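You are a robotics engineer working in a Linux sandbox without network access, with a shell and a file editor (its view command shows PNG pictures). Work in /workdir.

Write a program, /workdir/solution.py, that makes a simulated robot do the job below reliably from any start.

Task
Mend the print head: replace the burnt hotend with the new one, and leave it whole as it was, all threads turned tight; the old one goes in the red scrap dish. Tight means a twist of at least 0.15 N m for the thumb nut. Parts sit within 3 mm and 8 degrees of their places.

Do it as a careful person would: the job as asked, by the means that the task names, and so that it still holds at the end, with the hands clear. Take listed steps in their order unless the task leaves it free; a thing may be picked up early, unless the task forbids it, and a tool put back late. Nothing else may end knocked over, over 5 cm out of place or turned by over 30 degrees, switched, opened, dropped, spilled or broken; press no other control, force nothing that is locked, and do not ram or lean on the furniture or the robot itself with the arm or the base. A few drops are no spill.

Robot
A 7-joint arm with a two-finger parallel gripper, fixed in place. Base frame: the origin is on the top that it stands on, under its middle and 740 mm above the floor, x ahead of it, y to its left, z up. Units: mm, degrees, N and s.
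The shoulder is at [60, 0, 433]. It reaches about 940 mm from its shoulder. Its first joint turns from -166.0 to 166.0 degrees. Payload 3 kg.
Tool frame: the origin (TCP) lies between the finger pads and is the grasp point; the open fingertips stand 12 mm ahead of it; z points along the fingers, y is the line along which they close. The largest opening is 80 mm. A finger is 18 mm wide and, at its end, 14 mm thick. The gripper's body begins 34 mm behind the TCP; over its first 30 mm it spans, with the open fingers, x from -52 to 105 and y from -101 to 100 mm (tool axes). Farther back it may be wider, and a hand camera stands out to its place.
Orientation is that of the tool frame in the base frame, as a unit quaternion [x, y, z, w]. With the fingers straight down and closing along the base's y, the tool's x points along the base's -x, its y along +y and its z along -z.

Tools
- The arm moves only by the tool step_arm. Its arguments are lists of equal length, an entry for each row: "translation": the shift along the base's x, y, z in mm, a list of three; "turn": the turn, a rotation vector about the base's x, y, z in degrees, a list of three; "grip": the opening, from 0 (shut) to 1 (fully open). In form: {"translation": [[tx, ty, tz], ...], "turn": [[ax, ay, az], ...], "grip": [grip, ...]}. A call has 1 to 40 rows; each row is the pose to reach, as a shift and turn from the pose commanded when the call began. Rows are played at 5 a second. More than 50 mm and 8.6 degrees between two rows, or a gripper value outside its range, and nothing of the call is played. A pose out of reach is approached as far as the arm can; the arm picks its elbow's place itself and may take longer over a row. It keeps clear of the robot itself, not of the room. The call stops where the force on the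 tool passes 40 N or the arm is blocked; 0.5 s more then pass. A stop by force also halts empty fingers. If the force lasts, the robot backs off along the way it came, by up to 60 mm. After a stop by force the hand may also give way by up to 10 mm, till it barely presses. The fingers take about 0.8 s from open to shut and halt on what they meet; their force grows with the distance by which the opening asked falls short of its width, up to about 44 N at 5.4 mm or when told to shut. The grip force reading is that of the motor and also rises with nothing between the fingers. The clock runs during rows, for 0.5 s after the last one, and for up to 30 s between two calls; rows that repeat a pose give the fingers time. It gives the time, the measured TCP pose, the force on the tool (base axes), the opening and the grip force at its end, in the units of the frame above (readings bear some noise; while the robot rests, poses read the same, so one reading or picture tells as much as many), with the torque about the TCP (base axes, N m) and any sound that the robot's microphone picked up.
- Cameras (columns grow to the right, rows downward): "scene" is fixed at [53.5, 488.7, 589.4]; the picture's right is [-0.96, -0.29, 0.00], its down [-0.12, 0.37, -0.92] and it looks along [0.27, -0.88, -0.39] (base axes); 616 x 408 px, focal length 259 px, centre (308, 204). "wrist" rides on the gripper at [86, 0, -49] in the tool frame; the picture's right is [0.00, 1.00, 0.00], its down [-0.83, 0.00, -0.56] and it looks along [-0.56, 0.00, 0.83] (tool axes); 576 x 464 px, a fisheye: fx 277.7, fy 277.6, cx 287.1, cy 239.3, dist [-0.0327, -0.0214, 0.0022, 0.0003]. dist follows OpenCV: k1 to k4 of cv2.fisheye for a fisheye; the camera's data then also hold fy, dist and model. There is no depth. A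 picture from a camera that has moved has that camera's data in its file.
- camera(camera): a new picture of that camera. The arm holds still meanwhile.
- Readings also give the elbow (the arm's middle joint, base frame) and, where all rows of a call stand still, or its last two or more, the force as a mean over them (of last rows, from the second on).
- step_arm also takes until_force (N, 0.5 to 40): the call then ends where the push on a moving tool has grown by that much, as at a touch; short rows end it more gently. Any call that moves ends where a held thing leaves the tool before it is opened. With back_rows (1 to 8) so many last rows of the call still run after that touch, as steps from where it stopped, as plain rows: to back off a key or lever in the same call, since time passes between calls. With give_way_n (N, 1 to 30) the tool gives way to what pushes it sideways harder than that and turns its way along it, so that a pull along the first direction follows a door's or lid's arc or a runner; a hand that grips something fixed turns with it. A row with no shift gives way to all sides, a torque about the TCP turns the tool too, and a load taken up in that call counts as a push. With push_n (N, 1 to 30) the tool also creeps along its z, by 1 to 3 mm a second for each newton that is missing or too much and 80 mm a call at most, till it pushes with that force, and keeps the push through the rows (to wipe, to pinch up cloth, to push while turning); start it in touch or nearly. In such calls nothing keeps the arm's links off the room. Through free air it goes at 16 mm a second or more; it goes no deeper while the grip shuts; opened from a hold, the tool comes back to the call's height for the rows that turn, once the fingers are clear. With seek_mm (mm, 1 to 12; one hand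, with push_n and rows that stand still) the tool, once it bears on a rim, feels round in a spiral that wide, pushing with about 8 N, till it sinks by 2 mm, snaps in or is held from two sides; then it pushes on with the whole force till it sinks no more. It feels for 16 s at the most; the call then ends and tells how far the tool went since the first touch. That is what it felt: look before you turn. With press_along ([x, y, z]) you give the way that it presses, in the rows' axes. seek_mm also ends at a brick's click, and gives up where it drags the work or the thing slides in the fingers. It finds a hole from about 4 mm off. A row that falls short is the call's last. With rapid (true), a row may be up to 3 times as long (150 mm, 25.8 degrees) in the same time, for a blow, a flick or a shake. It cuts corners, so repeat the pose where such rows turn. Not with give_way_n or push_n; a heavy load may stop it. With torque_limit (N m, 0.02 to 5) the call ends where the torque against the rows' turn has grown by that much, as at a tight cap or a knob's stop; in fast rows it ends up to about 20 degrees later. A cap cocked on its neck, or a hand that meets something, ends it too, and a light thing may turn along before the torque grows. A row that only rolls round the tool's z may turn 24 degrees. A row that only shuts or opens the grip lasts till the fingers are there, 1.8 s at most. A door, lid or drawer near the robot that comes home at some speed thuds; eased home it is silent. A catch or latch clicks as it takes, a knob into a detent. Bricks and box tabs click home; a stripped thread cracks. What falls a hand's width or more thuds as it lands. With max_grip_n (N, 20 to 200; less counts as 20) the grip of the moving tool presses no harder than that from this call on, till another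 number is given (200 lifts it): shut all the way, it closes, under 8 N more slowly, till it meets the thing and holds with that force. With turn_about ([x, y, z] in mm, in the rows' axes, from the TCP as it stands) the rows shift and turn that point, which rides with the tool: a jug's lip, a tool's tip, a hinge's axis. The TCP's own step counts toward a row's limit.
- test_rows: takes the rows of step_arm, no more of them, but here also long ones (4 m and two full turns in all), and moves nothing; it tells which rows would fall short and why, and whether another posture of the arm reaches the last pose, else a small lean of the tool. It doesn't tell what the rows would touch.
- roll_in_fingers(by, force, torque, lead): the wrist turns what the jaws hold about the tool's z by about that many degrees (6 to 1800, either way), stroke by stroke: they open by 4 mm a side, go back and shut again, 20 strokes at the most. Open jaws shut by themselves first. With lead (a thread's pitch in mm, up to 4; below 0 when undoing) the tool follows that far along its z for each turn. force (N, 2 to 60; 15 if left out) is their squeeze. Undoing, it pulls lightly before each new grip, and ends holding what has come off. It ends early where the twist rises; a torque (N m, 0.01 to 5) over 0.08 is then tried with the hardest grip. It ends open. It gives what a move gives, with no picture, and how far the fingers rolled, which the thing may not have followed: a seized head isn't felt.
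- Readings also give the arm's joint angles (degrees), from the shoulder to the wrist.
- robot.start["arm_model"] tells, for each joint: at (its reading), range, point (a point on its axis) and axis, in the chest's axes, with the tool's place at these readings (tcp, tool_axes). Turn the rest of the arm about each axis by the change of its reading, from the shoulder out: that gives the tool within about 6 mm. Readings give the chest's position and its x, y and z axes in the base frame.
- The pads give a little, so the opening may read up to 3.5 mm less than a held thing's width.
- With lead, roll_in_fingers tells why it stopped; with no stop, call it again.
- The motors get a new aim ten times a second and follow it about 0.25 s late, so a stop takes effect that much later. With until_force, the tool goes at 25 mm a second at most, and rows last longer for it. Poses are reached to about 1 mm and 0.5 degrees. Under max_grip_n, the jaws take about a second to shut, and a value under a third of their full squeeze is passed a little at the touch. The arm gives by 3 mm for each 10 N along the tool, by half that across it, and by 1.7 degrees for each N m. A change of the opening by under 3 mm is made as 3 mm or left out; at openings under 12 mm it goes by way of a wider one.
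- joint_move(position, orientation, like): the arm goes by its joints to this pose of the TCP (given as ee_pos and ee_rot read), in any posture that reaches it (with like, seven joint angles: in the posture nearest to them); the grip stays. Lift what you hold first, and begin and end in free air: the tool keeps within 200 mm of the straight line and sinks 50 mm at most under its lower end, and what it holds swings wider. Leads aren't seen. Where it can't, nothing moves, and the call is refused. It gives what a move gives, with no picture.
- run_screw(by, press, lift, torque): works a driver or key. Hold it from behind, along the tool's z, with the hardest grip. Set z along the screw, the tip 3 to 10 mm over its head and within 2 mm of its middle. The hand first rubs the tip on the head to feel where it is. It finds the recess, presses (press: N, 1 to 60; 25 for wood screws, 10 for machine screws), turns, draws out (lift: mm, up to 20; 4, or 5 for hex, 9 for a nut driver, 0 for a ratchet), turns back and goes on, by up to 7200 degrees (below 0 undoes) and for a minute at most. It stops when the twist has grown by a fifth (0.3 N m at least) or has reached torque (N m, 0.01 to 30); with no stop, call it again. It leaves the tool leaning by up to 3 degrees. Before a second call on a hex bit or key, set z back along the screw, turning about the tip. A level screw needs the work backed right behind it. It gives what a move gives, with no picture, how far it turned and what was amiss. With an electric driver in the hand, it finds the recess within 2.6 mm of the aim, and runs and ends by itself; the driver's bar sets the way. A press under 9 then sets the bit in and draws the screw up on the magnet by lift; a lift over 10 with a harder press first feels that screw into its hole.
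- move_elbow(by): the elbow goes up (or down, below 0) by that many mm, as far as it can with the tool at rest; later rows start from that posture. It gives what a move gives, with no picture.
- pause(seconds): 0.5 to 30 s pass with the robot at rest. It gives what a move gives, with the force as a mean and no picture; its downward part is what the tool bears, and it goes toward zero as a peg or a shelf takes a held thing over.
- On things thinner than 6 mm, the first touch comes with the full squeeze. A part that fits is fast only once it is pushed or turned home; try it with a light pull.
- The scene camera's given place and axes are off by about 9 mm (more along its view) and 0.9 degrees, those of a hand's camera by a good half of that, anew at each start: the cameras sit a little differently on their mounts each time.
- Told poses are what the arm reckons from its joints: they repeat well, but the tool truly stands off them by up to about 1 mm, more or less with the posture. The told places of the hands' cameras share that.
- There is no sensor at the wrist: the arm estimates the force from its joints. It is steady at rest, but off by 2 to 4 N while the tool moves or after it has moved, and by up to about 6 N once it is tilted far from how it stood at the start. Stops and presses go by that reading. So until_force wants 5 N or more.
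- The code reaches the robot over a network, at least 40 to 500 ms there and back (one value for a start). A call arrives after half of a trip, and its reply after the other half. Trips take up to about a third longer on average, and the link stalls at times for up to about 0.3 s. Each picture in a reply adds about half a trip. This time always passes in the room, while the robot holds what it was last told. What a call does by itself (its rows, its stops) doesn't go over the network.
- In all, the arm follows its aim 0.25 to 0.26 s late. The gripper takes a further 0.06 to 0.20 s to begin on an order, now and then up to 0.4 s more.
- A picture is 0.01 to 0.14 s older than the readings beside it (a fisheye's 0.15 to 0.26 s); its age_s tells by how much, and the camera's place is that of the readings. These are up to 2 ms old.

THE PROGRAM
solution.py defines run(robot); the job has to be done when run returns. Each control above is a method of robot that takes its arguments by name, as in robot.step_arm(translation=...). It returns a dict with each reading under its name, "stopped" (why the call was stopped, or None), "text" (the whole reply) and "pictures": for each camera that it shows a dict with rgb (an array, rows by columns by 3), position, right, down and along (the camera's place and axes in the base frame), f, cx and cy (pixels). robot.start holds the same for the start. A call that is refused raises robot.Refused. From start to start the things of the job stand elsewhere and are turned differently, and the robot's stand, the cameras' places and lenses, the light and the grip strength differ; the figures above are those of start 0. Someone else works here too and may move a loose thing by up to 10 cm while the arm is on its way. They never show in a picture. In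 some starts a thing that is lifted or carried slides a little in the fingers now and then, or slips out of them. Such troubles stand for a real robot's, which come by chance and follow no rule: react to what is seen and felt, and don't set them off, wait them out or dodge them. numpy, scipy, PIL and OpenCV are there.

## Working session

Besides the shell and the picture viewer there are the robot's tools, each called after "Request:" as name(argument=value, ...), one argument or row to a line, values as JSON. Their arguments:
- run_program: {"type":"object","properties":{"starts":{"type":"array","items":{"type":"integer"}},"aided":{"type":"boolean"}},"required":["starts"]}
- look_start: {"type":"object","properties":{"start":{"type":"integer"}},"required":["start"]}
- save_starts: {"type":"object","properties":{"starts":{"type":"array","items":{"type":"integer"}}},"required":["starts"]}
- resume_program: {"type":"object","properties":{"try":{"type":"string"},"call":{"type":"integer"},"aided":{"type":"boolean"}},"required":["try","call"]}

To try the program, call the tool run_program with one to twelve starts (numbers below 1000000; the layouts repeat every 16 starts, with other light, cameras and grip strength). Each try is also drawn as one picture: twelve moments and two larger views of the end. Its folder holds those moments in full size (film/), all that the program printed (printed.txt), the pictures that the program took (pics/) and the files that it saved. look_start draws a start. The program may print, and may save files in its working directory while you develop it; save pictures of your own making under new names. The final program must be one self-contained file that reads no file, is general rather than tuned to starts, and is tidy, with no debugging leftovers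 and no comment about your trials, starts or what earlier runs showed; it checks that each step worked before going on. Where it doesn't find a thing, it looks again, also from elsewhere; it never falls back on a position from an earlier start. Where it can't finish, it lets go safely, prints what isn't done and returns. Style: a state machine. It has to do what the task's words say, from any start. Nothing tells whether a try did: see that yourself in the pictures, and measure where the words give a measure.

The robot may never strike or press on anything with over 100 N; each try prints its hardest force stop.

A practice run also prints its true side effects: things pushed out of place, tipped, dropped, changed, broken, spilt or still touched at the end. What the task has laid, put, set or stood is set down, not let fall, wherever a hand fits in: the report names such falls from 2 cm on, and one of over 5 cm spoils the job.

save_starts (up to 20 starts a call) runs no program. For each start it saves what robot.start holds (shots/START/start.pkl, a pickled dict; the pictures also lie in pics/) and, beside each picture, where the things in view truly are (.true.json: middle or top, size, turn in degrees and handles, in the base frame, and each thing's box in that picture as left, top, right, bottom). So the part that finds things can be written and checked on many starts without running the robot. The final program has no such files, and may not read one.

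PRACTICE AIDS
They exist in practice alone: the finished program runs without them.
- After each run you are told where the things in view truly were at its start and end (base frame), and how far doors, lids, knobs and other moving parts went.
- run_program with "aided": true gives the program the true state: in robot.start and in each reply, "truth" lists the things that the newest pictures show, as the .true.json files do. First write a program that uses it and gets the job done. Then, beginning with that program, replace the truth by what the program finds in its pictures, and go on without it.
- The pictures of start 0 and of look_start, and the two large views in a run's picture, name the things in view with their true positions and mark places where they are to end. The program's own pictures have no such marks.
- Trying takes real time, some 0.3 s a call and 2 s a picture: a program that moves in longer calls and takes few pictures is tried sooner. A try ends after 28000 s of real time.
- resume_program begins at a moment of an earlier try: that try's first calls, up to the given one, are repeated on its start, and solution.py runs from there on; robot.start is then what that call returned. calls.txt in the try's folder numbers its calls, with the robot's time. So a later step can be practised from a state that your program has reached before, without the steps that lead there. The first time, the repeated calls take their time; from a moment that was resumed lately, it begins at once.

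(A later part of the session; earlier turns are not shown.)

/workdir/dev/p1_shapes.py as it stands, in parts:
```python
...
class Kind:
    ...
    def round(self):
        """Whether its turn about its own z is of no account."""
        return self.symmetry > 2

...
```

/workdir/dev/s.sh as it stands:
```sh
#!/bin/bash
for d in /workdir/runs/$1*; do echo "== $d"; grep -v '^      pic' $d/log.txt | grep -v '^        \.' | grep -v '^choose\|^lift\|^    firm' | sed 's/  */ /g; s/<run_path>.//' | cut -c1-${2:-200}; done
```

```bash
cd /workdir && python - <<'E'
import cv2,numpy as np,glob
for f in sorted(glob.glob('runs/041_start120/pics/*.png'))[:8]+sorted(glob.glob('runs/041_start120/film/*.png'))[::3]:
    a=cv2.imread(f); print(f,a.shape,round(a.mean(),2),a.max(),np.percentile(a,99.9))
E
cd dev; ./s.sh 041_start116 200 | grep -v 'reviewed\|0.0 0.0 UNSURE' | sed -n '/^pick_up new/,/^insert/p' | grep -v 'sight [fctsb]' | head -80
```

```text
runs/041_start120/pics/000_scene.png (408, 616, 3) 1.36 119 6.0
runs/041_start120/pics/000_wrist.png (464, 576, 3) 1.0 4 3.0
runs/041_start120/pics/005_wrist.png (464, 576, 3) 0.89 4 3.0
runs/041_start120/pics/007_wrist.png (464, 576, 3) 0.94 4 3.0
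runs/041_start120/pics/008_wrist.png (464, 576, 3) 0.95 4 3.0
runs/041_start120/pics/011_wrist.png (464, 576, 3) 0.82 4 3.0
runs/041_start120/pics/013_wrist.png (464, 576, 3) 1.0 4 3.0
runs/041_start120/pics/016_wrist.png (464, 576, 3) 0.96 4 3.0
runs/041_start120/film/00_0s.png (400, 640, 3) 0.96 104 1.0
runs/041_start120/film/03_19s.png (400, 640, 3) 0.94 1 1.0
runs/041_start120/film/06_38s.png (400, 640, 3) 0.94 1 1.0
runs/041_start120/film/09_57s.png (400, 640, 3) 0.94 1 1.0
pick_up new hotend call 100 t 348.6
 sight new hotend [ 16.65 87.1 -0.15 0. 0. -110.72] 0.51 0.89 
make_room new hotend call 103 t 356.4
shove new hotend call 103 t 356.4
TROUBLE Trouble: the fingers have no room to get at it
recover new hotend call 103 t 356.4
locate new hotend call 104 t 376.9
 sight new hotend [ 16.85 86.79 -0.76 0. 0.01 -110.5 ] 0.53 0.87 | askew [ 21.28 97.21 9.35 106.72 42.4 -55.14] 0.35 0.72 
pick_up new hotend call 109 t 383.1
 sight new hotend [ 17.08 86.53 -0.1 0. 0. -110.67] 0.56 0.87 
make_room new hotend call 111 t 396.7
shove new hotend call 111 t 396.7
TROUBLE Trouble: the fingers have no room to get at it
recover new hotend call 111 t 396.7
locate new hotend call 112 t 418.6
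 sight new hotend [ 16.68 86.53 0.41 0. 0. -110.73] 0.49 0.87 | askew [ 16.84 86.91 0.57 1.95 1.21 -111.04] 0.49 0.86 
pick_up new hotend call 117 t 425.3
 sight new hotend [ 16.84 87.19 -0.13 0. 0. -110.86] 0.51 0.89 
make_room new hotend call 119 t 437.2
shove new hotend call 119 t 437.2
TROUBLE Trouble: the fingers have no room to get at it
recover new hotend call 119 t 437.2
locate new hotend call 120 t 455.0
 sight new hotend [ 16.76 86.61 0.26 0. 0. -110.69] 0.51 0.87 | askew [ 16.29 86.84 18.46 148.07 101.76 7.61] 0.49 0.88 
pick_up new hotend call 125 t 461.2
 sight new hotend [ 17. 86.52 -0.02 0. 0. -110.78] 0.57 0.85 
make_room new hotend call 127 t 472.8
shove new hotend call 127 t 472.8
TROUBLE Trouble: the fingers have no room to get at it
recover new hotend call 127 t 472.8
locate new hotend call 128 t 491.7
 sight new hotend [ 16.71 86.75 0.77 0. 0. -110.82] 0.48 0.86 | askew [ 16.96 88.22 -2.46 3.97 1.82 -111.07] 0.5 0.86 
pick_up new hotend call 133 t 498.9
 sight new hotend [ 16.65 87.28 -0.17 0.01 0. -110.78] 0.53 0.89 
 sight new hotend [ 16.56 86.29 -0.16 0. 0. -110.91] 0.47 0.81 
make_room new hotend call 138 t 519.2
shove new hotend call 138 t 519.2
TROUBLE Trouble: the fingers have no room to get at it
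recover new hotend call 138 t 519.2
locate new hotend call 139 t 535.6
 sight new hotend [ 16.94 86.72 0.61 0. 0. -110.86] 0.46 0.83 | askew [ 19.49 85.36 4.11 6.32 -13.11 -110.33] 0.37 0.89 
pick_up new hotend call 145 t 543.5
 sight new hotend [ 16.14 86.5 -0.06 0. 0. -110.9 ] 0.55 0.91 
 sight new hotend [ 16.65 86.26 -0.14 0. 0. -111.1 ] 0.46 0.77 
 gripped new hotend [-0.11 0.07 0.1 0.1 0.06 0.01] 67.2 [0.8 1.8 0.1]
insert new hotend call 155 t 581.0
pick_up new hotend call 164 t 602.0
 sight new hotend [-199.49 -78.81 -0.02 0.01 0. -59.27] 0.61 0.75 
 sight new hotend [-199.26 -79.4 -0.13 0. 0. -59.4 ] 0.76 0.8 
 gripped new hotend [ 0.01 0. 0.1 0. -0. 0.16] 20.6 [-0.1 1.9 0.7]
insert new hotend call 176 t 633.0
```

View /workdir/runs/041_start120/film.png

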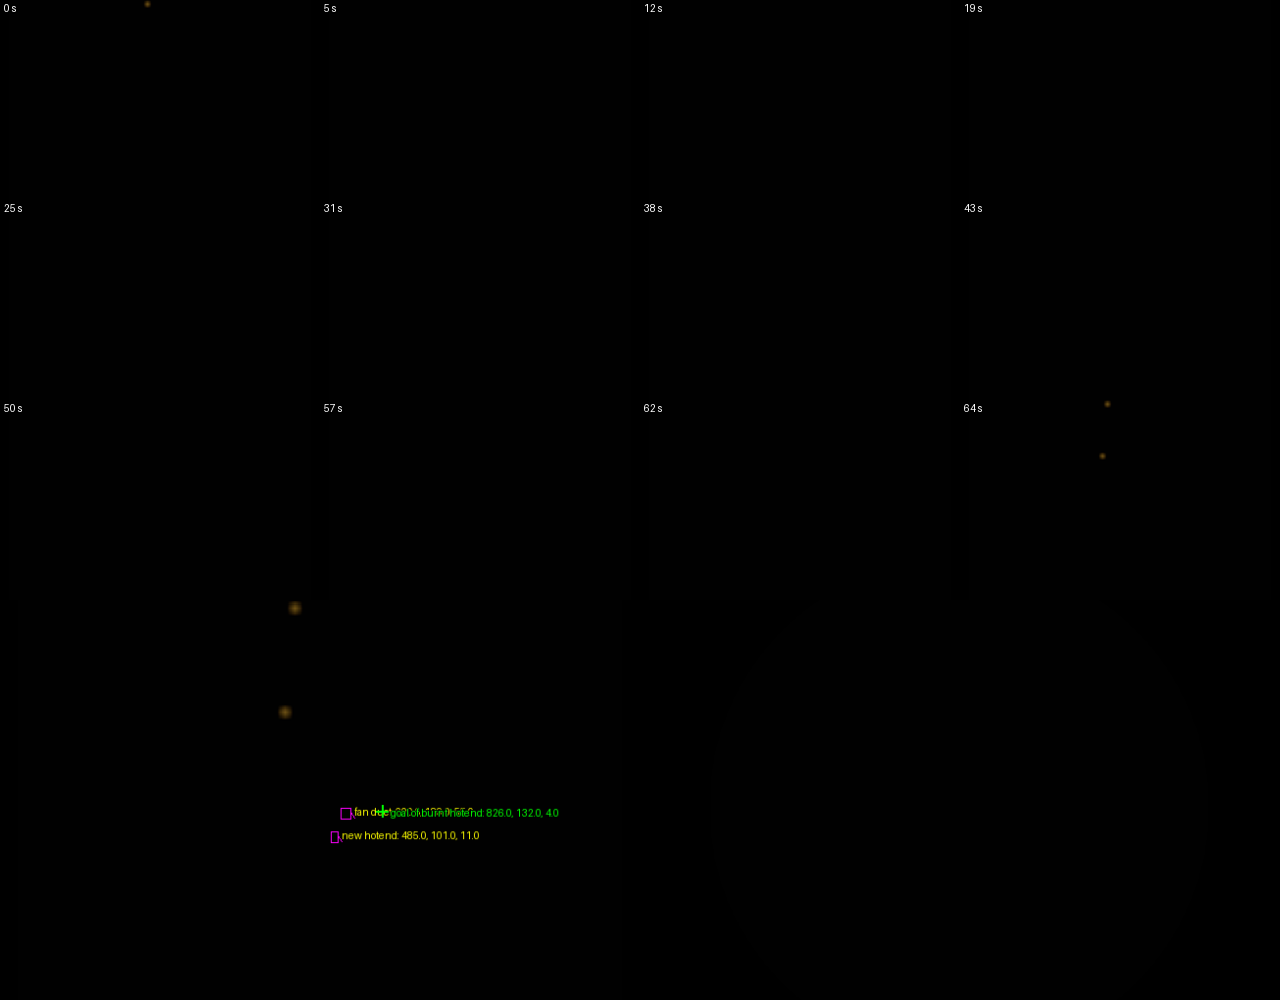

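```bash
cd /workdir/dev && wc -l p*.py && ./s.sh 041_start116 170 | grep -v 'reviewed\|0.0 0.0 UNSURE' | head -120
```

```text
  387 p1_shapes.py
  643 p2_vision.py
  176 p3_arm.py
  859 p4_job.py
 2065 total
== /workdir/runs/041_start116
find_head call 0 t 0.0
measure_head call 4 t 4.6
 head [216.26 631.91 -0. -0. -0. 45.26] mount [ -4.43 -0.51 -11.21 -0.3 0.2 0.24] [0.65 0.68 0.57 0.71 0.57]
survey call 19 t 25.6
 sight scrap dish [160.9 -21.55 -0.14 0. 0. 11.46] 0.38 0.94 
 sight new hotend NONE
 sight new hotend NONE
 sight new hotend [ 16.21 86.09 -0.01 0. 0. -111.15] 0.74 0.78 
take_off fan duct call 22 t 31.2
 seat fan duct [-0.01 -0.03 -0.81 0.02 -0.01 -0.21] 0.68 0.73 
 gripped fan duct [ 0.11 -0.32 0.3 0.05 -0.11 0.07] 40.2 [2.3 2.5 2.1]
park fan duct call 30 t 48.9
 held fan duct [-0.09 0.15 -0.75 0.2 -0.03 -0.1 ] vs usual [-0.09 0.15 -0.75 0.2 -0.03 -0.1 ] 0.63 0.84 
 down [ -99.85 -119.8 -0.46 0.31 0.01 -0.03]
take_off thumb nut call 37 t 62.7
 seat thumb nut [ 0.01 0.25 -0.3 0.27 -0. -0.02] 0.72 0.86 
 gripped thumb nut [ 0.31 0.63 9.6 -0.29 -0.13 156.5 ] 22.8 [1.3 0.3 0. ]
park thumb nut call 57 t 262.4
 held thumb nut [ 0.09 1.28 0.02 0.12 -0.04 15.03] vs usual [ 0.09 1.28 -5.49 0.12 -0.04 15.03] 0.58 0.9 
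 sight fan duct [-100.07 -119.54 -0.26 0.01 -0.01 0.27] 0.64 0.78 
 down [ 0.97 -159.08 -1.1 0.07 -0.29 14.85]
take_off clamp call 65 t 280.7
 seat clamp [-0.34 0.19 -0.23 0.07 -0.2 0.06] 0.76 0.89 
 gripped clamp [ 0.07 0.51 0. 0.04 -0.51 0.28] 15.0 [1.2 2.9 0.2]
park clamp call 74 t 296.1
 held clamp [ 0.48 0.48 -0.35 -0.05 0.25 -0.03] vs usual [ 0.48 0.48 -0.35 -0.05 0.25 -0.03] 0.76 0.94 
 down [ 100.97 -159.1 -0.56 0.05 -0.06 14.96]
take_off burnt hotend call 81 t 310.6
 gripped burnt hotend [-0.53 0.05 -0.5 -0.06 0.47 -0.18] 20.6 [ 1.7 3.5 -1.9]
discard burnt hotend call 89 t 326.7
 held burnt hotend [-0.12 1.05 -0.01 0.14 0.01 -0.19] vs usual [-0.12 1.05 -0.01 0.14 0.01 -0.19] 0.56 0.68 
 sight scrap dish [163.22 -24.77 -0.02 0.01 0. 11.18] 0.39 0.96 
 down [162.01 -21.39 5.57 6.45 -3.7 -60.34]
locate burnt hotend call 96 t 342.3
 sight new hotend [ 15.86 86.38 0.03 0. 0. -110.93] 0.43 0.62 
 sight fan duct [-104.66 -120.44 0.05 -0. -0. 1.05] 0.66 0.74 
 sight scrap dish [163.4 -24.64 0.15 0.01 0. 11.08] 0.44 0.96 
pick_up new hotend call 100 t 348.6
 sight scrap dish [162.88 -21.97 -0. 0. -0. 11.16] 0.33 0.6 
 sight new hotend [ 16.65 87.1 -0.15 0. 0. -110.72] 0.51 0.89 
make_room new hotend call 103 t 356.4
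shove new hotend call 103 t 356.4
TROUBLE Trouble: the fingers have no room to get at it
recover new hotend call 103 t 356.4
locate new hotend call 104 t 376.9
 sight scrap dish [162.89 -22.04 -0. 0. -0. 11.46] 0.27 0.52 UNSURE
 sight scrap dish [162.19 -22.97 -0.2 0.01 0. 11.34] 0.35 0.92 
 sight thumb nut [ 1.93 -157.16 -0.01 0. -0. 11.79] 0.86 0.68 
 sight new hotend [ 16.85 86.79 -0.76 0. 0.01 -110.5 ] 0.53 0.87 | askew [ 21.28 97.21 9.35 106.72 42.4 -55.14] 0.35 0.72 
pick_up new hotend call 109 t 383.1
 sight thumb nut [ 0.91 -152.42 -0.01 0. 0. -59.09] 0.81 0.61 
 sight new hotend [ 17.08 86.53 -0.1 0. 0. -110.67] 0.56 0.87 
make_room new hotend call 111 t 396.7
shove new hotend call 111 t 396.7
TROUBLE Trouble: the fingers have no room to get at it
recover new hotend call 111 t 396.7
locate new hotend call 112 t 418.6
 sight scrap dish [162.99 -23.59 -0.22 0.01 0. 11.19] 0.42 0.93 
 sight thumb nut [ 0.91 -152.77 0. 0. -0. 34.16] 0.87 0.5 
 sight scrap dish [162.7 -22.19 -0. 0. -0. 11.32] 0.33 0.6 
 sight new hotend [ 16.68 86.53 0.41 0. 0. -110.73] 0.49 0.87 | askew [ 16.84 86.91 0.57 1.95 1.21 -111.04] 0.49 0.86 
pick_up new hotend call 117 t 425.3
 sight scrap dish [162.68 -22.05 -0. 0. -0. 11.33] 0.33 0.6 
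 sight new hotend [ 16.84 87.19 -0.13 0. 0. -110.86] 0.51 0.89 
make_room new hotend call 119 t 437.2
shove new hotend call 119 t 437.2
TROUBLE Trouble: the fingers have no room to get at it
recover new hotend call 119 t 437.2
locate new hotend call 120 t 455.0
 sight scrap dish [162.69 -22.13 -0. 0. -0. 11.5 ] 0.26 0.49 UNSURE
 sight thumb nut [ 0.75 -153.91 0.01 0. -0. 50.75] 0.69 0.72 
 sight new hotend [ 16.76 86.61 0.26 0. 0. -110.69] 0.51 0.87 | askew [ 16.29 86.84 18.46 148.07 101.76 7.61] 0.49 0.88 
pick_up new hotend call 125 t 461.2
 sight thumb nut [ -1.93 -150.8 -0.02 0. -0. 31.17] 0.82 0.55 
 sight new hotend [ 17. 86.52 -0.02 0. 0. -110.78] 0.57 0.85 
make_room new hotend call 127 t 472.8
shove new hotend call 127 t 472.8
TROUBLE Trouble: the fingers have no room to get at it
recover new hotend call 127 t 472.8
locate new hotend call 128 t 491.7
 sight thumb nut [ -1.93 -150.62 -0. 0. -0. 31.46] 0.78 0.6 
 sight new hotend [ 16.71 86.75 0.77 0. 0. -110.82] 0.48 0.86 | askew [ 16.96 88.22 -2.46 3.97 1.82 -111.07] 0.5 0.86 
pick_up new hotend call 133 t 498.9
 sight new hotend [ 16.65 87.28 -0.17 0.01 0. -110.78] 0.53 0.89 
 sight new hotend [ 16.56 86.29 -0.16 0. 0. -110.91] 0.47 0.81 
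make_room new hotend call 138 t 519.2
shove new hotend call 138 t 519.2
TROUBLE Trouble: the fingers have no room to get at it
recover new hotend call 138 t 519.2
locate new hotend call 139 t 535.6
 sight thumb nut [ 1.16 -160.86 -0. 0. 0. 11.55] 0.69 0.8 
 sight fan duct [ -99.79 -120.05 -0.25 0. 0. -0.85] 0.62 0.71 
 sight new hotend [ 16.94 86.72 0.61 0. 0. -110.86] 0.46 0.83 | askew [ 19.49 85.36 4.11 6.32 -13.11 -110.33] 0.37 0.89 
pick_up new hotend call 145 t 543.5
 sight fan duct [ -99.56 -120.26 -0.26 0. 0. -0.76] 0.63 0.71 
 sight new hotend [ 16.14 86.5 -0.06 0. 0. -110.9 ] 0.55 0.91 
 sight new hotend [ 16.65 86.26 -0.14 0. 0. -111.1 ] 0.46 0.77 
 gripped new hotend [-0.11 0.07 0.1 0.1 0.06 0.01] 67.2 [0.8 1.8 0.1]
insert new hotend call 155 t 581.0
TROUBLE Trouble: it has to be taken anew
recover new hotend call 155 t 581.0
park new hotend call 157 t 584.1
 held new hotend [-0.15 1.31 -0.96 -0.13 -2.06 -0.06] vs usual [ -0.01 5.73 -1.25 9.31 9.18 -89.73] 0.63 0.69 
 sight fan duct [-100.54 -118.48 -0.43 0.02 0. -1.11] 0.59 0.79 
 down [-199.25 -79.64 -0.81 -1.04 -2.11 -59.91]
pick_up new hotend call 164 t 602.0
 sight fan duct [-100.38 -118.04 -0.34 0.02 0. 0.98] 0.65 0.7 
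 sight new hotend [-199.49 -78.81 -0.02 0.01 0. -59.27] 0.61 0.75 
 sight thumb nut [ 2.24 -158.91 -0.1 0.01 0. 14.22] 0.71 0.87 
 sight fan duct [ -99.77 -118.68 0. 0.01 0. -0.16] 0.86 0.87 
 sight new hotend [-199.26 -79.4 -0.13 0. 0. -59.4 ] 0.76 0.8 
 gripped new hotend [ 0.01 0. 0.1 0. -0. 0.16] 20.6 [-0.1 1.9 0.7]
insert new hotend call 176 t 633.0
 held new hotend [-0.58 -0.05 -0.36 -0.1 0.01 0.19] vs usual [ 0.02 -0.14 -0.38 -0.17 -0.08 0.18] 0.62 0.71 
 tried [ 0. 0. 0. -0.] -> [ 0.25 -0.03 5.6 -0.01] [ 1.5 -0.1 7.7]
 tried [ 0. 0.7 0. -0. ] -> [-0.38 0.54 3.03 0.25] [1.4 1.9 0.7]
 walls [ 0.7 -0.72 0.56] [-0.15 1.14 2.63 -0.4 0.2 0.25]
 seated new hotend [ 0.2 1.14 -0.28 -0.15 0.18 0.25] from goal [ 0.2 1.14 -0.28 -0.15 0.18 0.25] [0.3 1.9 3.3]
verify new hotend call 191 t 660.0
```

```bash
cd /workdir/dev && sed -n 1,520p p4_job.py
```

```text
# ---------------------------------------------------------------- planning grips

TILTS = range(-49, 50, 7)
EASY_TILTS = [(tilt, hand_down(0, 0, 0, 0) @ pose(turn=(0, tilt, 0))) for tilt in (-21, 0, 21, 42)]


def cheapest(options, extra_cost, feasible):
    """The best feasible one of some (cost, option) pairs, given a further cost that is slow to work out."""
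    best, least = None, np.inf
    for cost, option in sorted(options, key=lambda pair: pair[0]):
        if cost >= least:
            break
        cost += extra_cost(option)
        if cost < least and feasible(option):
            best, least = option, cost
    return best


@dataclass
class Grip:
    """A pose of the tool on a thing, with the thing's width there and the opening beforehand."""

    tool: np.ndarray
    width: float
    opening: float


def pinches_at(point, across, width):
    """Poses of the tool that close level enough along a direction, near a point: (cost, pose) pairs."""
    if abs(across[2]) > 0.45:
        return
    ahead = (across[2] * across - Z_AXIS) / np.sqrt(1 - across[2] ** 2)
    for side, tilt, (x, z) in itertools.product((1, -1), TILTS, ((0, -2), (0, -6), (4, -3), (-4, -3))):
        tool = pose(*point)
        tool[:3, :3] = np.column_stack([np.cross(side * across, ahead), side * across, ahead])
        tool = tool @ pose(turn=(0, tilt, 0)) @ pose(x, 0, z)
        tool = raised(tool, max(0, 2.1 - lowest(finger_model(width + 16), tool)))
        aside, _, depth = carry(inverse(tool), point)
        if abs(aside) < 7 and depth < 9.5:
            yield depth / 20 + abs(aside) / 8 + abs(tilt) / 100, tool


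def grips_on(kind, frame):
    """The ways to take a thing as it lies, as (cost, grip) pairs.

    The usual grip is the cheapest; then come those from which it is most easily stood upright.
    """
    for twin in range(kind.symmetry):
        own = frame @ pose(yaw=360 * twin / kind.symmetry)
        tools = []
        if lean(own) < 25:
            tools.append((0.5 * (twin > 0 and kind.symmetry == 2), own @ kind.grip, kind.width))
        for rank, (point, direction, width) in enumerate(kind.pinches):
            for cost, tool in pinches_at(carry(own, point), own[:3, :3] @ direction, width):
                hold = inverse(tool) @ own
                outcome = min(kind.awkwardness(hand @ hold) + abs(tilt) / 2 for tilt, hand in EASY_TILTS)
                tools.append((3 + cost + rank / 10 + outcome / 15, tool, width))
        for cost, tool, width in tools:
            yield cost, Grip(tool, width, min(width + 16, Arm.SPAN))
            yield cost + 0.6, Grip(tool, width, width + 8)


def pushes_on(model, frame, way):
    """Poses of the shut fingers just behind a thing, to push it along a way: (cost, pose) pairs."""
    points, middle = carry(frame, model.points), carry(frame, model.middle)
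    across = np.cross(Z_AXIS, way)
    for yaw, tilt, aside, height in itertools.product(
            range(0, 360, 45), (0, -20, 20, -40, 40), (0, -7, 7, -14, 14), (4, 10)):
        tool = hand_down(*(middle + aside * across), bearing(way) + yaw) @ pose(turn=(0, tilt, 0))
        tool = raised(tool, lowest(model, frame) + height - lowest(finger_model(0), tool))
        tips = carry(tool, finger_model(0).points)
        tips = tips[tips[:, 2] < points[:, 2].max() + 3]
        yield ((yaw % 90 + abs(tilt)) / 50 + abs(aside) / 7 + height / 10,
               shifted(tool, ((points @ way).min() - (tips @ way).max() - 3) * way))


def spiral(pitch, count):
    """Level shifts on a triangular grid, the shortest first."""
    shifts = [pitch * np.array([a + b / 2, b * 0.866, 0])
              for a, b in itertools.product(range(-3, 4), repeat=2)]
    return sorted(shifts, key=lambda shift: (round(np.linalg.norm(shift), 2), bearing(shift)))[:count]


# ---------------------------------------------------------------- the job

class State(enum.Enum):
    """The job's states. Each is a method of Job that gives the next state."""

    FIND_HEAD = "find_head"
    MEASURE_HEAD = "measure_head"
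    SURVEY = "survey"
    CHOOSE = "choose"
    LOCATE = "locate"
    TAKE_OFF = "take_off"
    PICK_UP = "pick_up"
    MAKE_ROOM = "make_room"
    SHOVE = "shove"
    LIFT = "lift"
    PARK = "park"
    DISCARD = "discard"
    INSERT = "insert"
    TIGHTEN = "tighten"
    VERIFY = "verify"
    INSPECT = "inspect"
    RECOVER = "recover"
    GIVE_UP = "give_up"
    END = None


class Place(enum.Enum):
    SEAT = "on its seat"
    TABLE = "on the table"
    ASKEW = "lying on something else"
    HAND = "in the hand"
    UNKNOWN = "not seen in its place"
    DISH = "in the scrap dish"


@dataclass(eq=False)
class Thing:
    """What is known of one thing at present."""

    name: str
    kind: Kind
    place: Place
    frame: np.ndarray = None        # its pose when last seen
    seat: np.ndarray = None         # its pose on the head, as seen from its grip

    @property
    def body(self):
        return self.kind.model, self.frame


class Job:
    """Strips the head down to the hotend, swaps that, and builds the head up again."""

    HEAD_TOP = 88.0
    LOOSE_TOP = 42.0        # no loose thing on the table stands higher
    CRUISE = 130.0          # the empty hand travels at this height
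    HIGH = 340.0            # at this height the hand clears all that is on the table
    HOVER = 50.0            # from this far back the hand looks at what it is about to take
    NUT_HEIGHT = 92.0       # the TCP turns the nut here, with the fingertips clear of the clamp
    PITCH = 0.8             # of the nut's thread
    PATIENCE = 12           # how often the work on one part may go wrong

    def __init__(self, robot):
        self.arm = Arm(robot)
        self.old = Thing("burnt hotend", BURNT_KIND, Place.SEAT)
        self.new = Thing("new hotend", HOTEND_KIND, Place.TABLE)
        self.clamp = Thing("clamp", CLAMP_KIND, Place.SEAT)
        self.nut = Thing("thumb nut", NUT_KIND, Place.SEAT)
        self.duct = Thing("fan duct", DUCT_KIND, Place.SEAT)
        self.dish = Thing("scrap dish", DISH_KIND, Place.TABLE)
        self.stack = [self.new, self.clamp, self.nut, self.duct]
        self.head = self.ground = None
        self.views = []
        self.part = None            # the part in work
        self.purpose = None         # the state in which it is to be put down
        self.hold = None            # its pose in the tool's axes, while it is held
        self.failed = None          # the state that went wrong last
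        self.vain = []              # poses of the tool that have been tried on it in vain
        self.laid = False           # whether the burnt hotend has been set down in the dish
        self.setbacks = collections.Counter()

    def run(self):
        state = State.FIND_HEAD
        while state is not State.END:
            LOG.state(self, state)  # dev
            try:
                state = getattr(self, state.value)()
            except (Trouble, self.arm.robot.Refused) as trouble:
                print(f"{self.part.name if self.part else 'print head'}, {state.value}: {trouble}")
                self.failed = state
                self.setbacks[self.part] += 4 if isinstance(trouble, Lost) else 1
                state = State.RECOVER if self.setbacks[self.part] < self.PATIENCE else State.GIVE_UP
                state = LOG.trouble(self, state)  # dev

    # -------- getting about

    def bodies(self, *without):
        """The (model, pose) pairs of all that is known."""
        if self.hold is not None:
            self.part.frame = self.arm.tool @ self.hold
        things = [thing for thing in (self.old, self.dish, *self.stack) if thing not in without
                  and thing.frame is not None and thing.place is not Place.UNKNOWN]
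        return [(CARRIAGE, self.head), (UNDERSIDE, self.head)] + [thing.body for thing in things]

    def loose_things(self):
        """The things that lie about, other than the part in work."""
        return [thing for thing in (self.dish, self.old, *self.stack)
                if thing is not self.part and thing.frame is not None
                and thing.place in (Place.TABLE, Place.ASKEW)]

    def over_head(self, x, y, z, yaw):
        return self.head @ hand_down(x, y, z, yaw)

    def clearance(self, tool, opening, bodies):
        """The least room round the hand, less what its bulkier parts should keep to spare."""
        gaps = []
        for model, spare in ((finger_model(round(opening)), 0), (PALM, 3)):
            points = carry(tool, model.points)
            gaps += [points[:, 2].min() - spare if spare or points[:, 2].min() < 2 else np.inf,
                     self.ground.gap(points) - 3 * spare]
            gaps += [gap_of_bodies((model, tool), body) - spare for body in bodies]
        return min(gaps)

    def crowding(self, tools, opening, bodies):
        """A cost for the hand's nearness to other things in some poses; inf where it would touch."""
        cost = 0.0
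        for tool in tools:
            gap = self.clearance(tool, opening, bodies)
            if gap < 1:
                return np.inf
            cost = max(cost, 0.3 * (6 - gap))
        return cost

    def effort(self, tool):
        """A cost for going to a pose and being there."""
        arm = self.arm
        tries = sum(distance < 10 and angle < 25
                    for distance, angle in (gap_between(tool, vain) for vain in self.vain))
        return arm.strain(tool) + abs(arm.roll_for(tool) - arm.roll_for(arm.tool)) / 300 + 4 * tries

    def within_reach(self, *tools):
        """Whether the arm can come down to the first pose, and go on to the others."""
        hover = tools[0] @ pose(z=-self.HOVER)
        return self.arm.reaches([lifted_to(hover, self.CRUISE), hover, *tools])

    def aloft(self, tool):
        """A pose, lifted as far as travel needs. A part is carried low, where a slip does least harm."""
        height = self.CRUISE
        if self.hold is not None:
            corners = np.vstack([carry(frame, model.corners) for model, frame in self.bodies(self.part)])
            beyond = np.maximum(np.linalg.norm(corners[:, :2] - tool[:2, 3], axis=1) - 55, 0)
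            bottom = min(lowest(self.part.kind.model, tool @ self.hold), lowest(finger_model(40), tool))
            height = tool[2, 3] - bottom + max(self.LOOSE_TOP, *(corners[:, 2] - beyond)) + 12
        return lifted_to(tool, max(height, tool[2, 3] - lowest(PALM, tool) + self.HEAD_TOP + 12))

    def go(self, goal):
        """Go up, across and down to a pose; where room is short, turn in front of the head."""
        arm = self.arm

        def across(start, end):
            return [self.aloft(tool) for tool in arm.route(start, end)]

        start, end = self.aloft(arm.aim), self.aloft(goal)
        if max(gap_between(start, end)) > 8:
            stops = [end]
            if self.ground:
                gaps = [self.ground.gap(carry(tool, PALM.corners)) for tool in [start] + across(start, end)]
                if min(gaps) < min(15, gaps[0] - 2, gaps[-1] - 2):
                    front = carry(self.head, (0, -60, max(start[2, 3], end[2, 3])))
                    stops[:0] = [self.aloft(shifted(tool, front - tool[:3, 3])) for tool in (start, end)]
            if start[2, 3] > arm.aim[2, 3] + 2:
                arm.travel(arm.route(arm.aim, start))
            for stop in stops:
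                arm.travel(across(arm.aim, stop))
        if max(gap_between(arm.aim, goal)) > 1:
            arm.travel(arm.route(arm.aim, goal), until_force=15)

    def look_from(self, tool):
        self.go(tool)
        return self.arm.look()

    def look_down_at(self, place, tool, height):
        """Look past the held part at a place: from over a pose, with the fingers straight down if may be."""
        plumb = self.aloft(hand_down(*place[:2], height, tilt_and_yaw(tool)[1]) @ pose(x=-25))
        return self.look_from(plumb if self.arm.reaches([plumb]) else self.aloft(lifted_to(tool, height)))

    def viewpoints(self, point, height, without):
        """Poses from which the hand can look at a point, the best first, from various sides."""
        bodies = self.bodies(without)
        targets = point + np.column_stack([25 * ring(8), np.zeros(8)])
        options = []
        for yaw, ahead in itertools.product(range(0, 360, 30), (20, 70)):
            tool = shifted(pose(yaw=yaw) @ hand_down(ahead, 0, height, 0), (*point[:2], 0))
            hidden = behind(targets, carry(tool, self.arm.lens), bodies).mean()
            if self.ground.gap(carry(tool, PALM.corners)) > 15:
                options.append((self.effort(tool) + 4 * hidden + ahead / 300, tool))
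        while (best := cheapest(options, lambda tool: 0, self.within_reach)) is not None:
            yield best
            options = [option for option in options if gap_between(option[1], best)[1] > 70]

    # -------- finding things

    def sight(self, thing, views):
        """Look for a thing in one or two views, and note its pose if it is plainly there."""
        kind, others = thing.kind, self.bodies(thing)
        lying, askew = spot_lying(views, kind, others, self.ground), None
        if thing.place is Place.TABLE and thing.frame is not None:
            starts = [kind.settled(thing.frame)]
            if lying:
                shift = carry(lying.frame, kind.model.middle) - carry(starts[0], kind.model.middle)
                starts.append(shifted(starts[0], shift * (1, 1, 0)))
            stayed = best_fit(views, kind, starts, LEVEL, others)
            near = lying and max(kind.misfit(lying.frame, stayed.frame)) < 8
            lying = likelier(stayed, lying, 0 if near else 0.12)
        if len(views) > 1 and thing is not self.dish:
            askew = spot_askew(views, kind, others, self.ground)
            seat = self.head @ kind.seat
            if thing.frame is not None and gap_between(thing.frame, seat)[0] < 50:
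                askew = likelier(askew, fit_near(views, kind, seat, others, LOOSE), -0.05)
        elif thing.place is Place.ASKEW:
            askew = fit_near(views, kind, thing.frame, others, LOOSE)
        sighting = likelier(lying, askew)
        if kind.model is HOTEND and self.dish.frame is not None and not (sighting and sighting.sure):
            sighting = askew = spot_in_dish(views, kind, self.dish.frame, others)
        LOG.sighting(thing, lying, askew, sighting)  # dev
        if not (sighting and sighting.sure):
            return False
        thing.place = Place.TABLE if sighting is lying else Place.ASKEW
        thing.frame = (sighting.frame if thing.frame is None
                       else kind.twin_nearest(sighting.frame, thing.frame))
        return True

    def review(self, view, besides=None):
        """Look again for the loose things that seem to have moved, as a view shows them."""
        for thing in self.loose_things():
            left = has_left(view, thing.body, self.bodies(thing))
            strays = patches_of(view, thing.kind, self.bodies(), self.ground)
            if thing is not besides and (left > 0.15 or strays):
                if not self.sight(thing, [view]) and left > 0.5:
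                    thing.place = Place.UNKNOWN
                LOG.note("reviewed", thing.name, left, thing.place.name)  # dev
        return view

    def search(self, thing):
        """Find a thing: near its last place, and failing that all round the head."""
        looks = []
        if thing.frame is not None:
            middle = carry(thing.frame, thing.kind.model.middle)
            looks += [(middle, 170 if thing is self.dish else self.CRUISE), (middle, 240)]
        looks += [(carry(self.head, (x, y, 10)), 240) for x, y in (
            (0, 90), (-200, 40), (200, 40), (0, -170), (-220, -170), (220, -170),
            (0, -330), (-380, 0), (380, 0), (300, -320))]
        for point, height in looks:
            views = []
            for tool in itertools.islice(self.viewpoints(point, height, thing), 3 if height < 240 else 2):
                views = views[-1:] + [self.review(self.look_from(tool), thing)]
                if (len(views) > 1 or thing.place is not Place.UNKNOWN) and self.sight(thing, views):
                    if self.hold is None:
                        self.ground.add(views[-1], self.bodies())
                    return views[-1]
        raise Lost(f"the {thing.name} is not to be seen")

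    def note_hold(self, view):
        """Note how the part sits in the fingers by now; tells whether that shows plainly."""
        sighting = fit_near([view], self.part.kind, view.tool @ self.hold, self.bodies(self.part), SLID)
        LOG.held(self, view, sighting)  # dev
        if sighting.fits:
            self.hold = inverse(view.tool) @ sighting.frame
        return sighting.fits

    # -------- states: taking stock

    def find_head(self):
        """Look over the table from high up, sweeping outward from where the hand is."""
        arm = self.arm
        arm.move(lifted_to(arm.aim, self.HIGH))
        arm.open()
        first = np.clip(arm.bearing_of(arm.tool), -60, 60)
        for turn in (0, 50, 100, 50, 0, -50, -100):
            if abs(first + turn) > 130:
                continue
            view = self.look_from(
                pose(*arm.shoulder[:2], 0, first + turn) @ hand_down(370, 0, self.HIGH, 0))
            self.head = spot_head(view)
            if self.head is not None:
                return State.MEASURE_HEAD
        raise Lost("it is not to be seen" if view.brightness > 10 else "the pictures are black")

    def measure_head(self):
        """Fit the head, and the camera's seat on the hand, to pictures from five sides."""
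        views = [self.look_from(self.over_head(0, -70, 260, 90))]
        self.head = spot_head(views[0])
        if self.head is None:
            raise Trouble("it is not where it seemed to be")
        for place in ((0, -10, 180, 90), (15, -5, 118, 20), (0, 10, 118, 90), (-15, -5, 118, 160)):
            views.append(self.look_from(self.over_head(*place)))
        self.head, self.arm.mount, supports = calibrate(views, self.head)
        LOG.head(self, supports)  # dev
        if np.mean(supports) < 0.35:
            raise Trouble("its pictures do not agree with each other")
        for thing in (self.old, self.clamp, self.nut, self.duct):
            thing.frame = self.head @ thing.kind.seat
        self.views, self.ground = views, Ground(self.head[:3, 3])
        return State.SURVEY

    def survey(self):
        """Map the table, and make sure that the dish and the new hotend are there."""
        self.views.append(self.look_from(self.over_head(0, -190, 260, 90)))
        missing = [thing for thing in (self.dish, self.new)
                   if not any(self.sight(thing, [view]) for view in self.views)]
        for view in self.views:
            self.ground.add(view, self.bodies())
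        for thing in missing:
            self.search(thing)
        return State.CHOOSE

    def choose(self):
        """Pick the next part to move: first what is in the way, then the lowest one missing."""
        for self.part in (self.old, *self.stack):
            if self.part.place is Place.UNKNOWN:
                return State.LOCATE
        missing = [part for part in self.stack if part.place is not Place.SEAT]
        if not missing and self.old.place is Place.DISH:
            self.part = None
            return State.INSPECT
        covering = self.stack[self.stack.index(missing[0]) + 1:] if missing else []
        in_the_way = [part for part in covering if part.place is not Place.TABLE]
        in_the_way.sort(key=lambda part: part.place is Place.ASKEW)
        if in_the_way:
            self.part, self.purpose = in_the_way[-1], State.PARK
        elif self.old.place is not Place.DISH:
            self.part, self.purpose = self.old, State.DISCARD
        else:
            self.part, self.purpose = missing[0], State.INSERT
        offset = inverse(self.head @ self.part.kind.seat) @ self.part.frame
        on_stud = self.part is self.nut and np.hypot(*offset[:2, 3]) < 3 and offset[2, 3] < 8
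        return State.TAKE_OFF if self.part.place is Place.SEAT or on_stud else State.PICK_UP

    def scrap_is_in_dish(self):
        return bool(blocks_in_dish(self.search(self.dish), self.dish.frame, burnt=True))

    def locate(self):
        """Find out where a part has got to. One that has fallen into the dish is laid anew."""
        self.arm.open()
        if (self.part is self.old and (self.laid or self.setbacks[self.old] > self.PATIENCE / 2)
                and self.scrap_is_in_dish()):
            self.old.place = Place.DISH
        else:
            self.search(self.part)
        return State.CHOOSE

    # -------- states: taking a part

    def reach_for(self, grip):
        """From the hovering pose, feel the open fingers down to a grip."""
        self.arm.open(grip.opening)
        if self.arm.touches(grip.tool, 9, step=5):
            raise Trouble("the fingers have met something on their way")

    def take_off(self):
        """Take hold of a part on its seat, and note just how it sits."""
        arm, part, kind = self.arm, self.part, self.part.kind
        part.frame = self.head @ kind.seat
        tool = part.frame @ kind.grip
        if part is self.nut:
            tool = lifted_to(tool, self.NUT_HEIGHT)
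        self.go(raised(tool, 30))
        self.reach_for(Grip(tool, kind.width, kind.width + 16))
        if part.seat is None and part is not self.old:
            sighting = best_fit([arm.look()], kind, [part.frame], FIRM, self.bodies(part), tool[:3, :3])
            LOG.seat(self, sighting)  # dev
            part.seat = sighting.frame if sighting.sure else part.frame
        if part is self.nut:
            self.unscrew()
        self.hold = inverse(tool) @ part.frame
        arm.shut(kind.width)
        LOG.gripped(self)  # dev
        return State.LIFT

    def roll_nut(self, turns, height, torque):
        """Turn the nut clockwise, or back, in strokes about the middle of the wrist's range."""
        arm = self.arm
        tool = hand_down(*self.nut.seat[:2, 3], height, 0)
        arm.travel(arm.route(arm.aim, arm.with_roll(tool, -90 * np.sign(turns))))
        return arm.roll(360 * turns, self.PITCH * np.sign(turns), torque)

    def unscrew(self):
        for done in range(0, 12, 2):
            if "come off" in self.roll_nut(-2, self.NUT_HEIGHT + min(done, 4) * self.PITCH, 0.6):
                return
        raise Trouble("it does not come off its thread")

    def plan_grip(self, part, bodies):
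        """The best grip on a loose part that the hand has room for among the bodies, or None."""
        return cheapest(
            [(cost + self.effort(grip.tool), grip) for cost, grip in grips_on(part.kind, part.frame)],
            lambda grip: self.crowding([grip.tool @ pose(z=-back) for back in (0, 20, self.HOVER)],
                                       grip.opening, bodies),
            lambda grip: self.within_reach(grip.tool))

    def pick_up(self):
        """Find a loose part, look at it from close by until it stays put, and grip it."""
        arm, part = self.arm, self.part
        arm.open()
        self.search(part)
        settled = False
        for _ in range(5):
            before, grip = part.frame, self.plan_grip(part, self.bodies(part))
            if grip is None:
                return State.MAKE_ROOM
            self.go(grip.tool @ pose(z=-self.HOVER))
            if settled:
                break
            if self.sight(part, [self.review(arm.look())]):
                settled = max(part.kind.misfit(before, part.frame)) < 8
            else:
                self.vain.append(grip.tool)
                self.search(part)
        else:
            raise Trouble("it looks different each time")
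        self.vain.append(grip.tool)
        self.reach_for(grip)
        self.hold = inverse(arm.tool) @ part.frame
        arm.shut(grip.width)
        self.vain = []
        LOG.gripped(self)  # dev
        return State.LIFT

    def make_room(self):
        """Turn to a loose neighbour that is in the fingers' way, if moving that would help."""
        for other in self.loose_things():
            if (other is not self.dish and self.plan_grip(self.part, self.bodies(self.part, other))
                    and self.plan_grip(other, self.bodies(other))):
                self.part, self.purpose = other, State.PARK
                return State.PICK_UP
```

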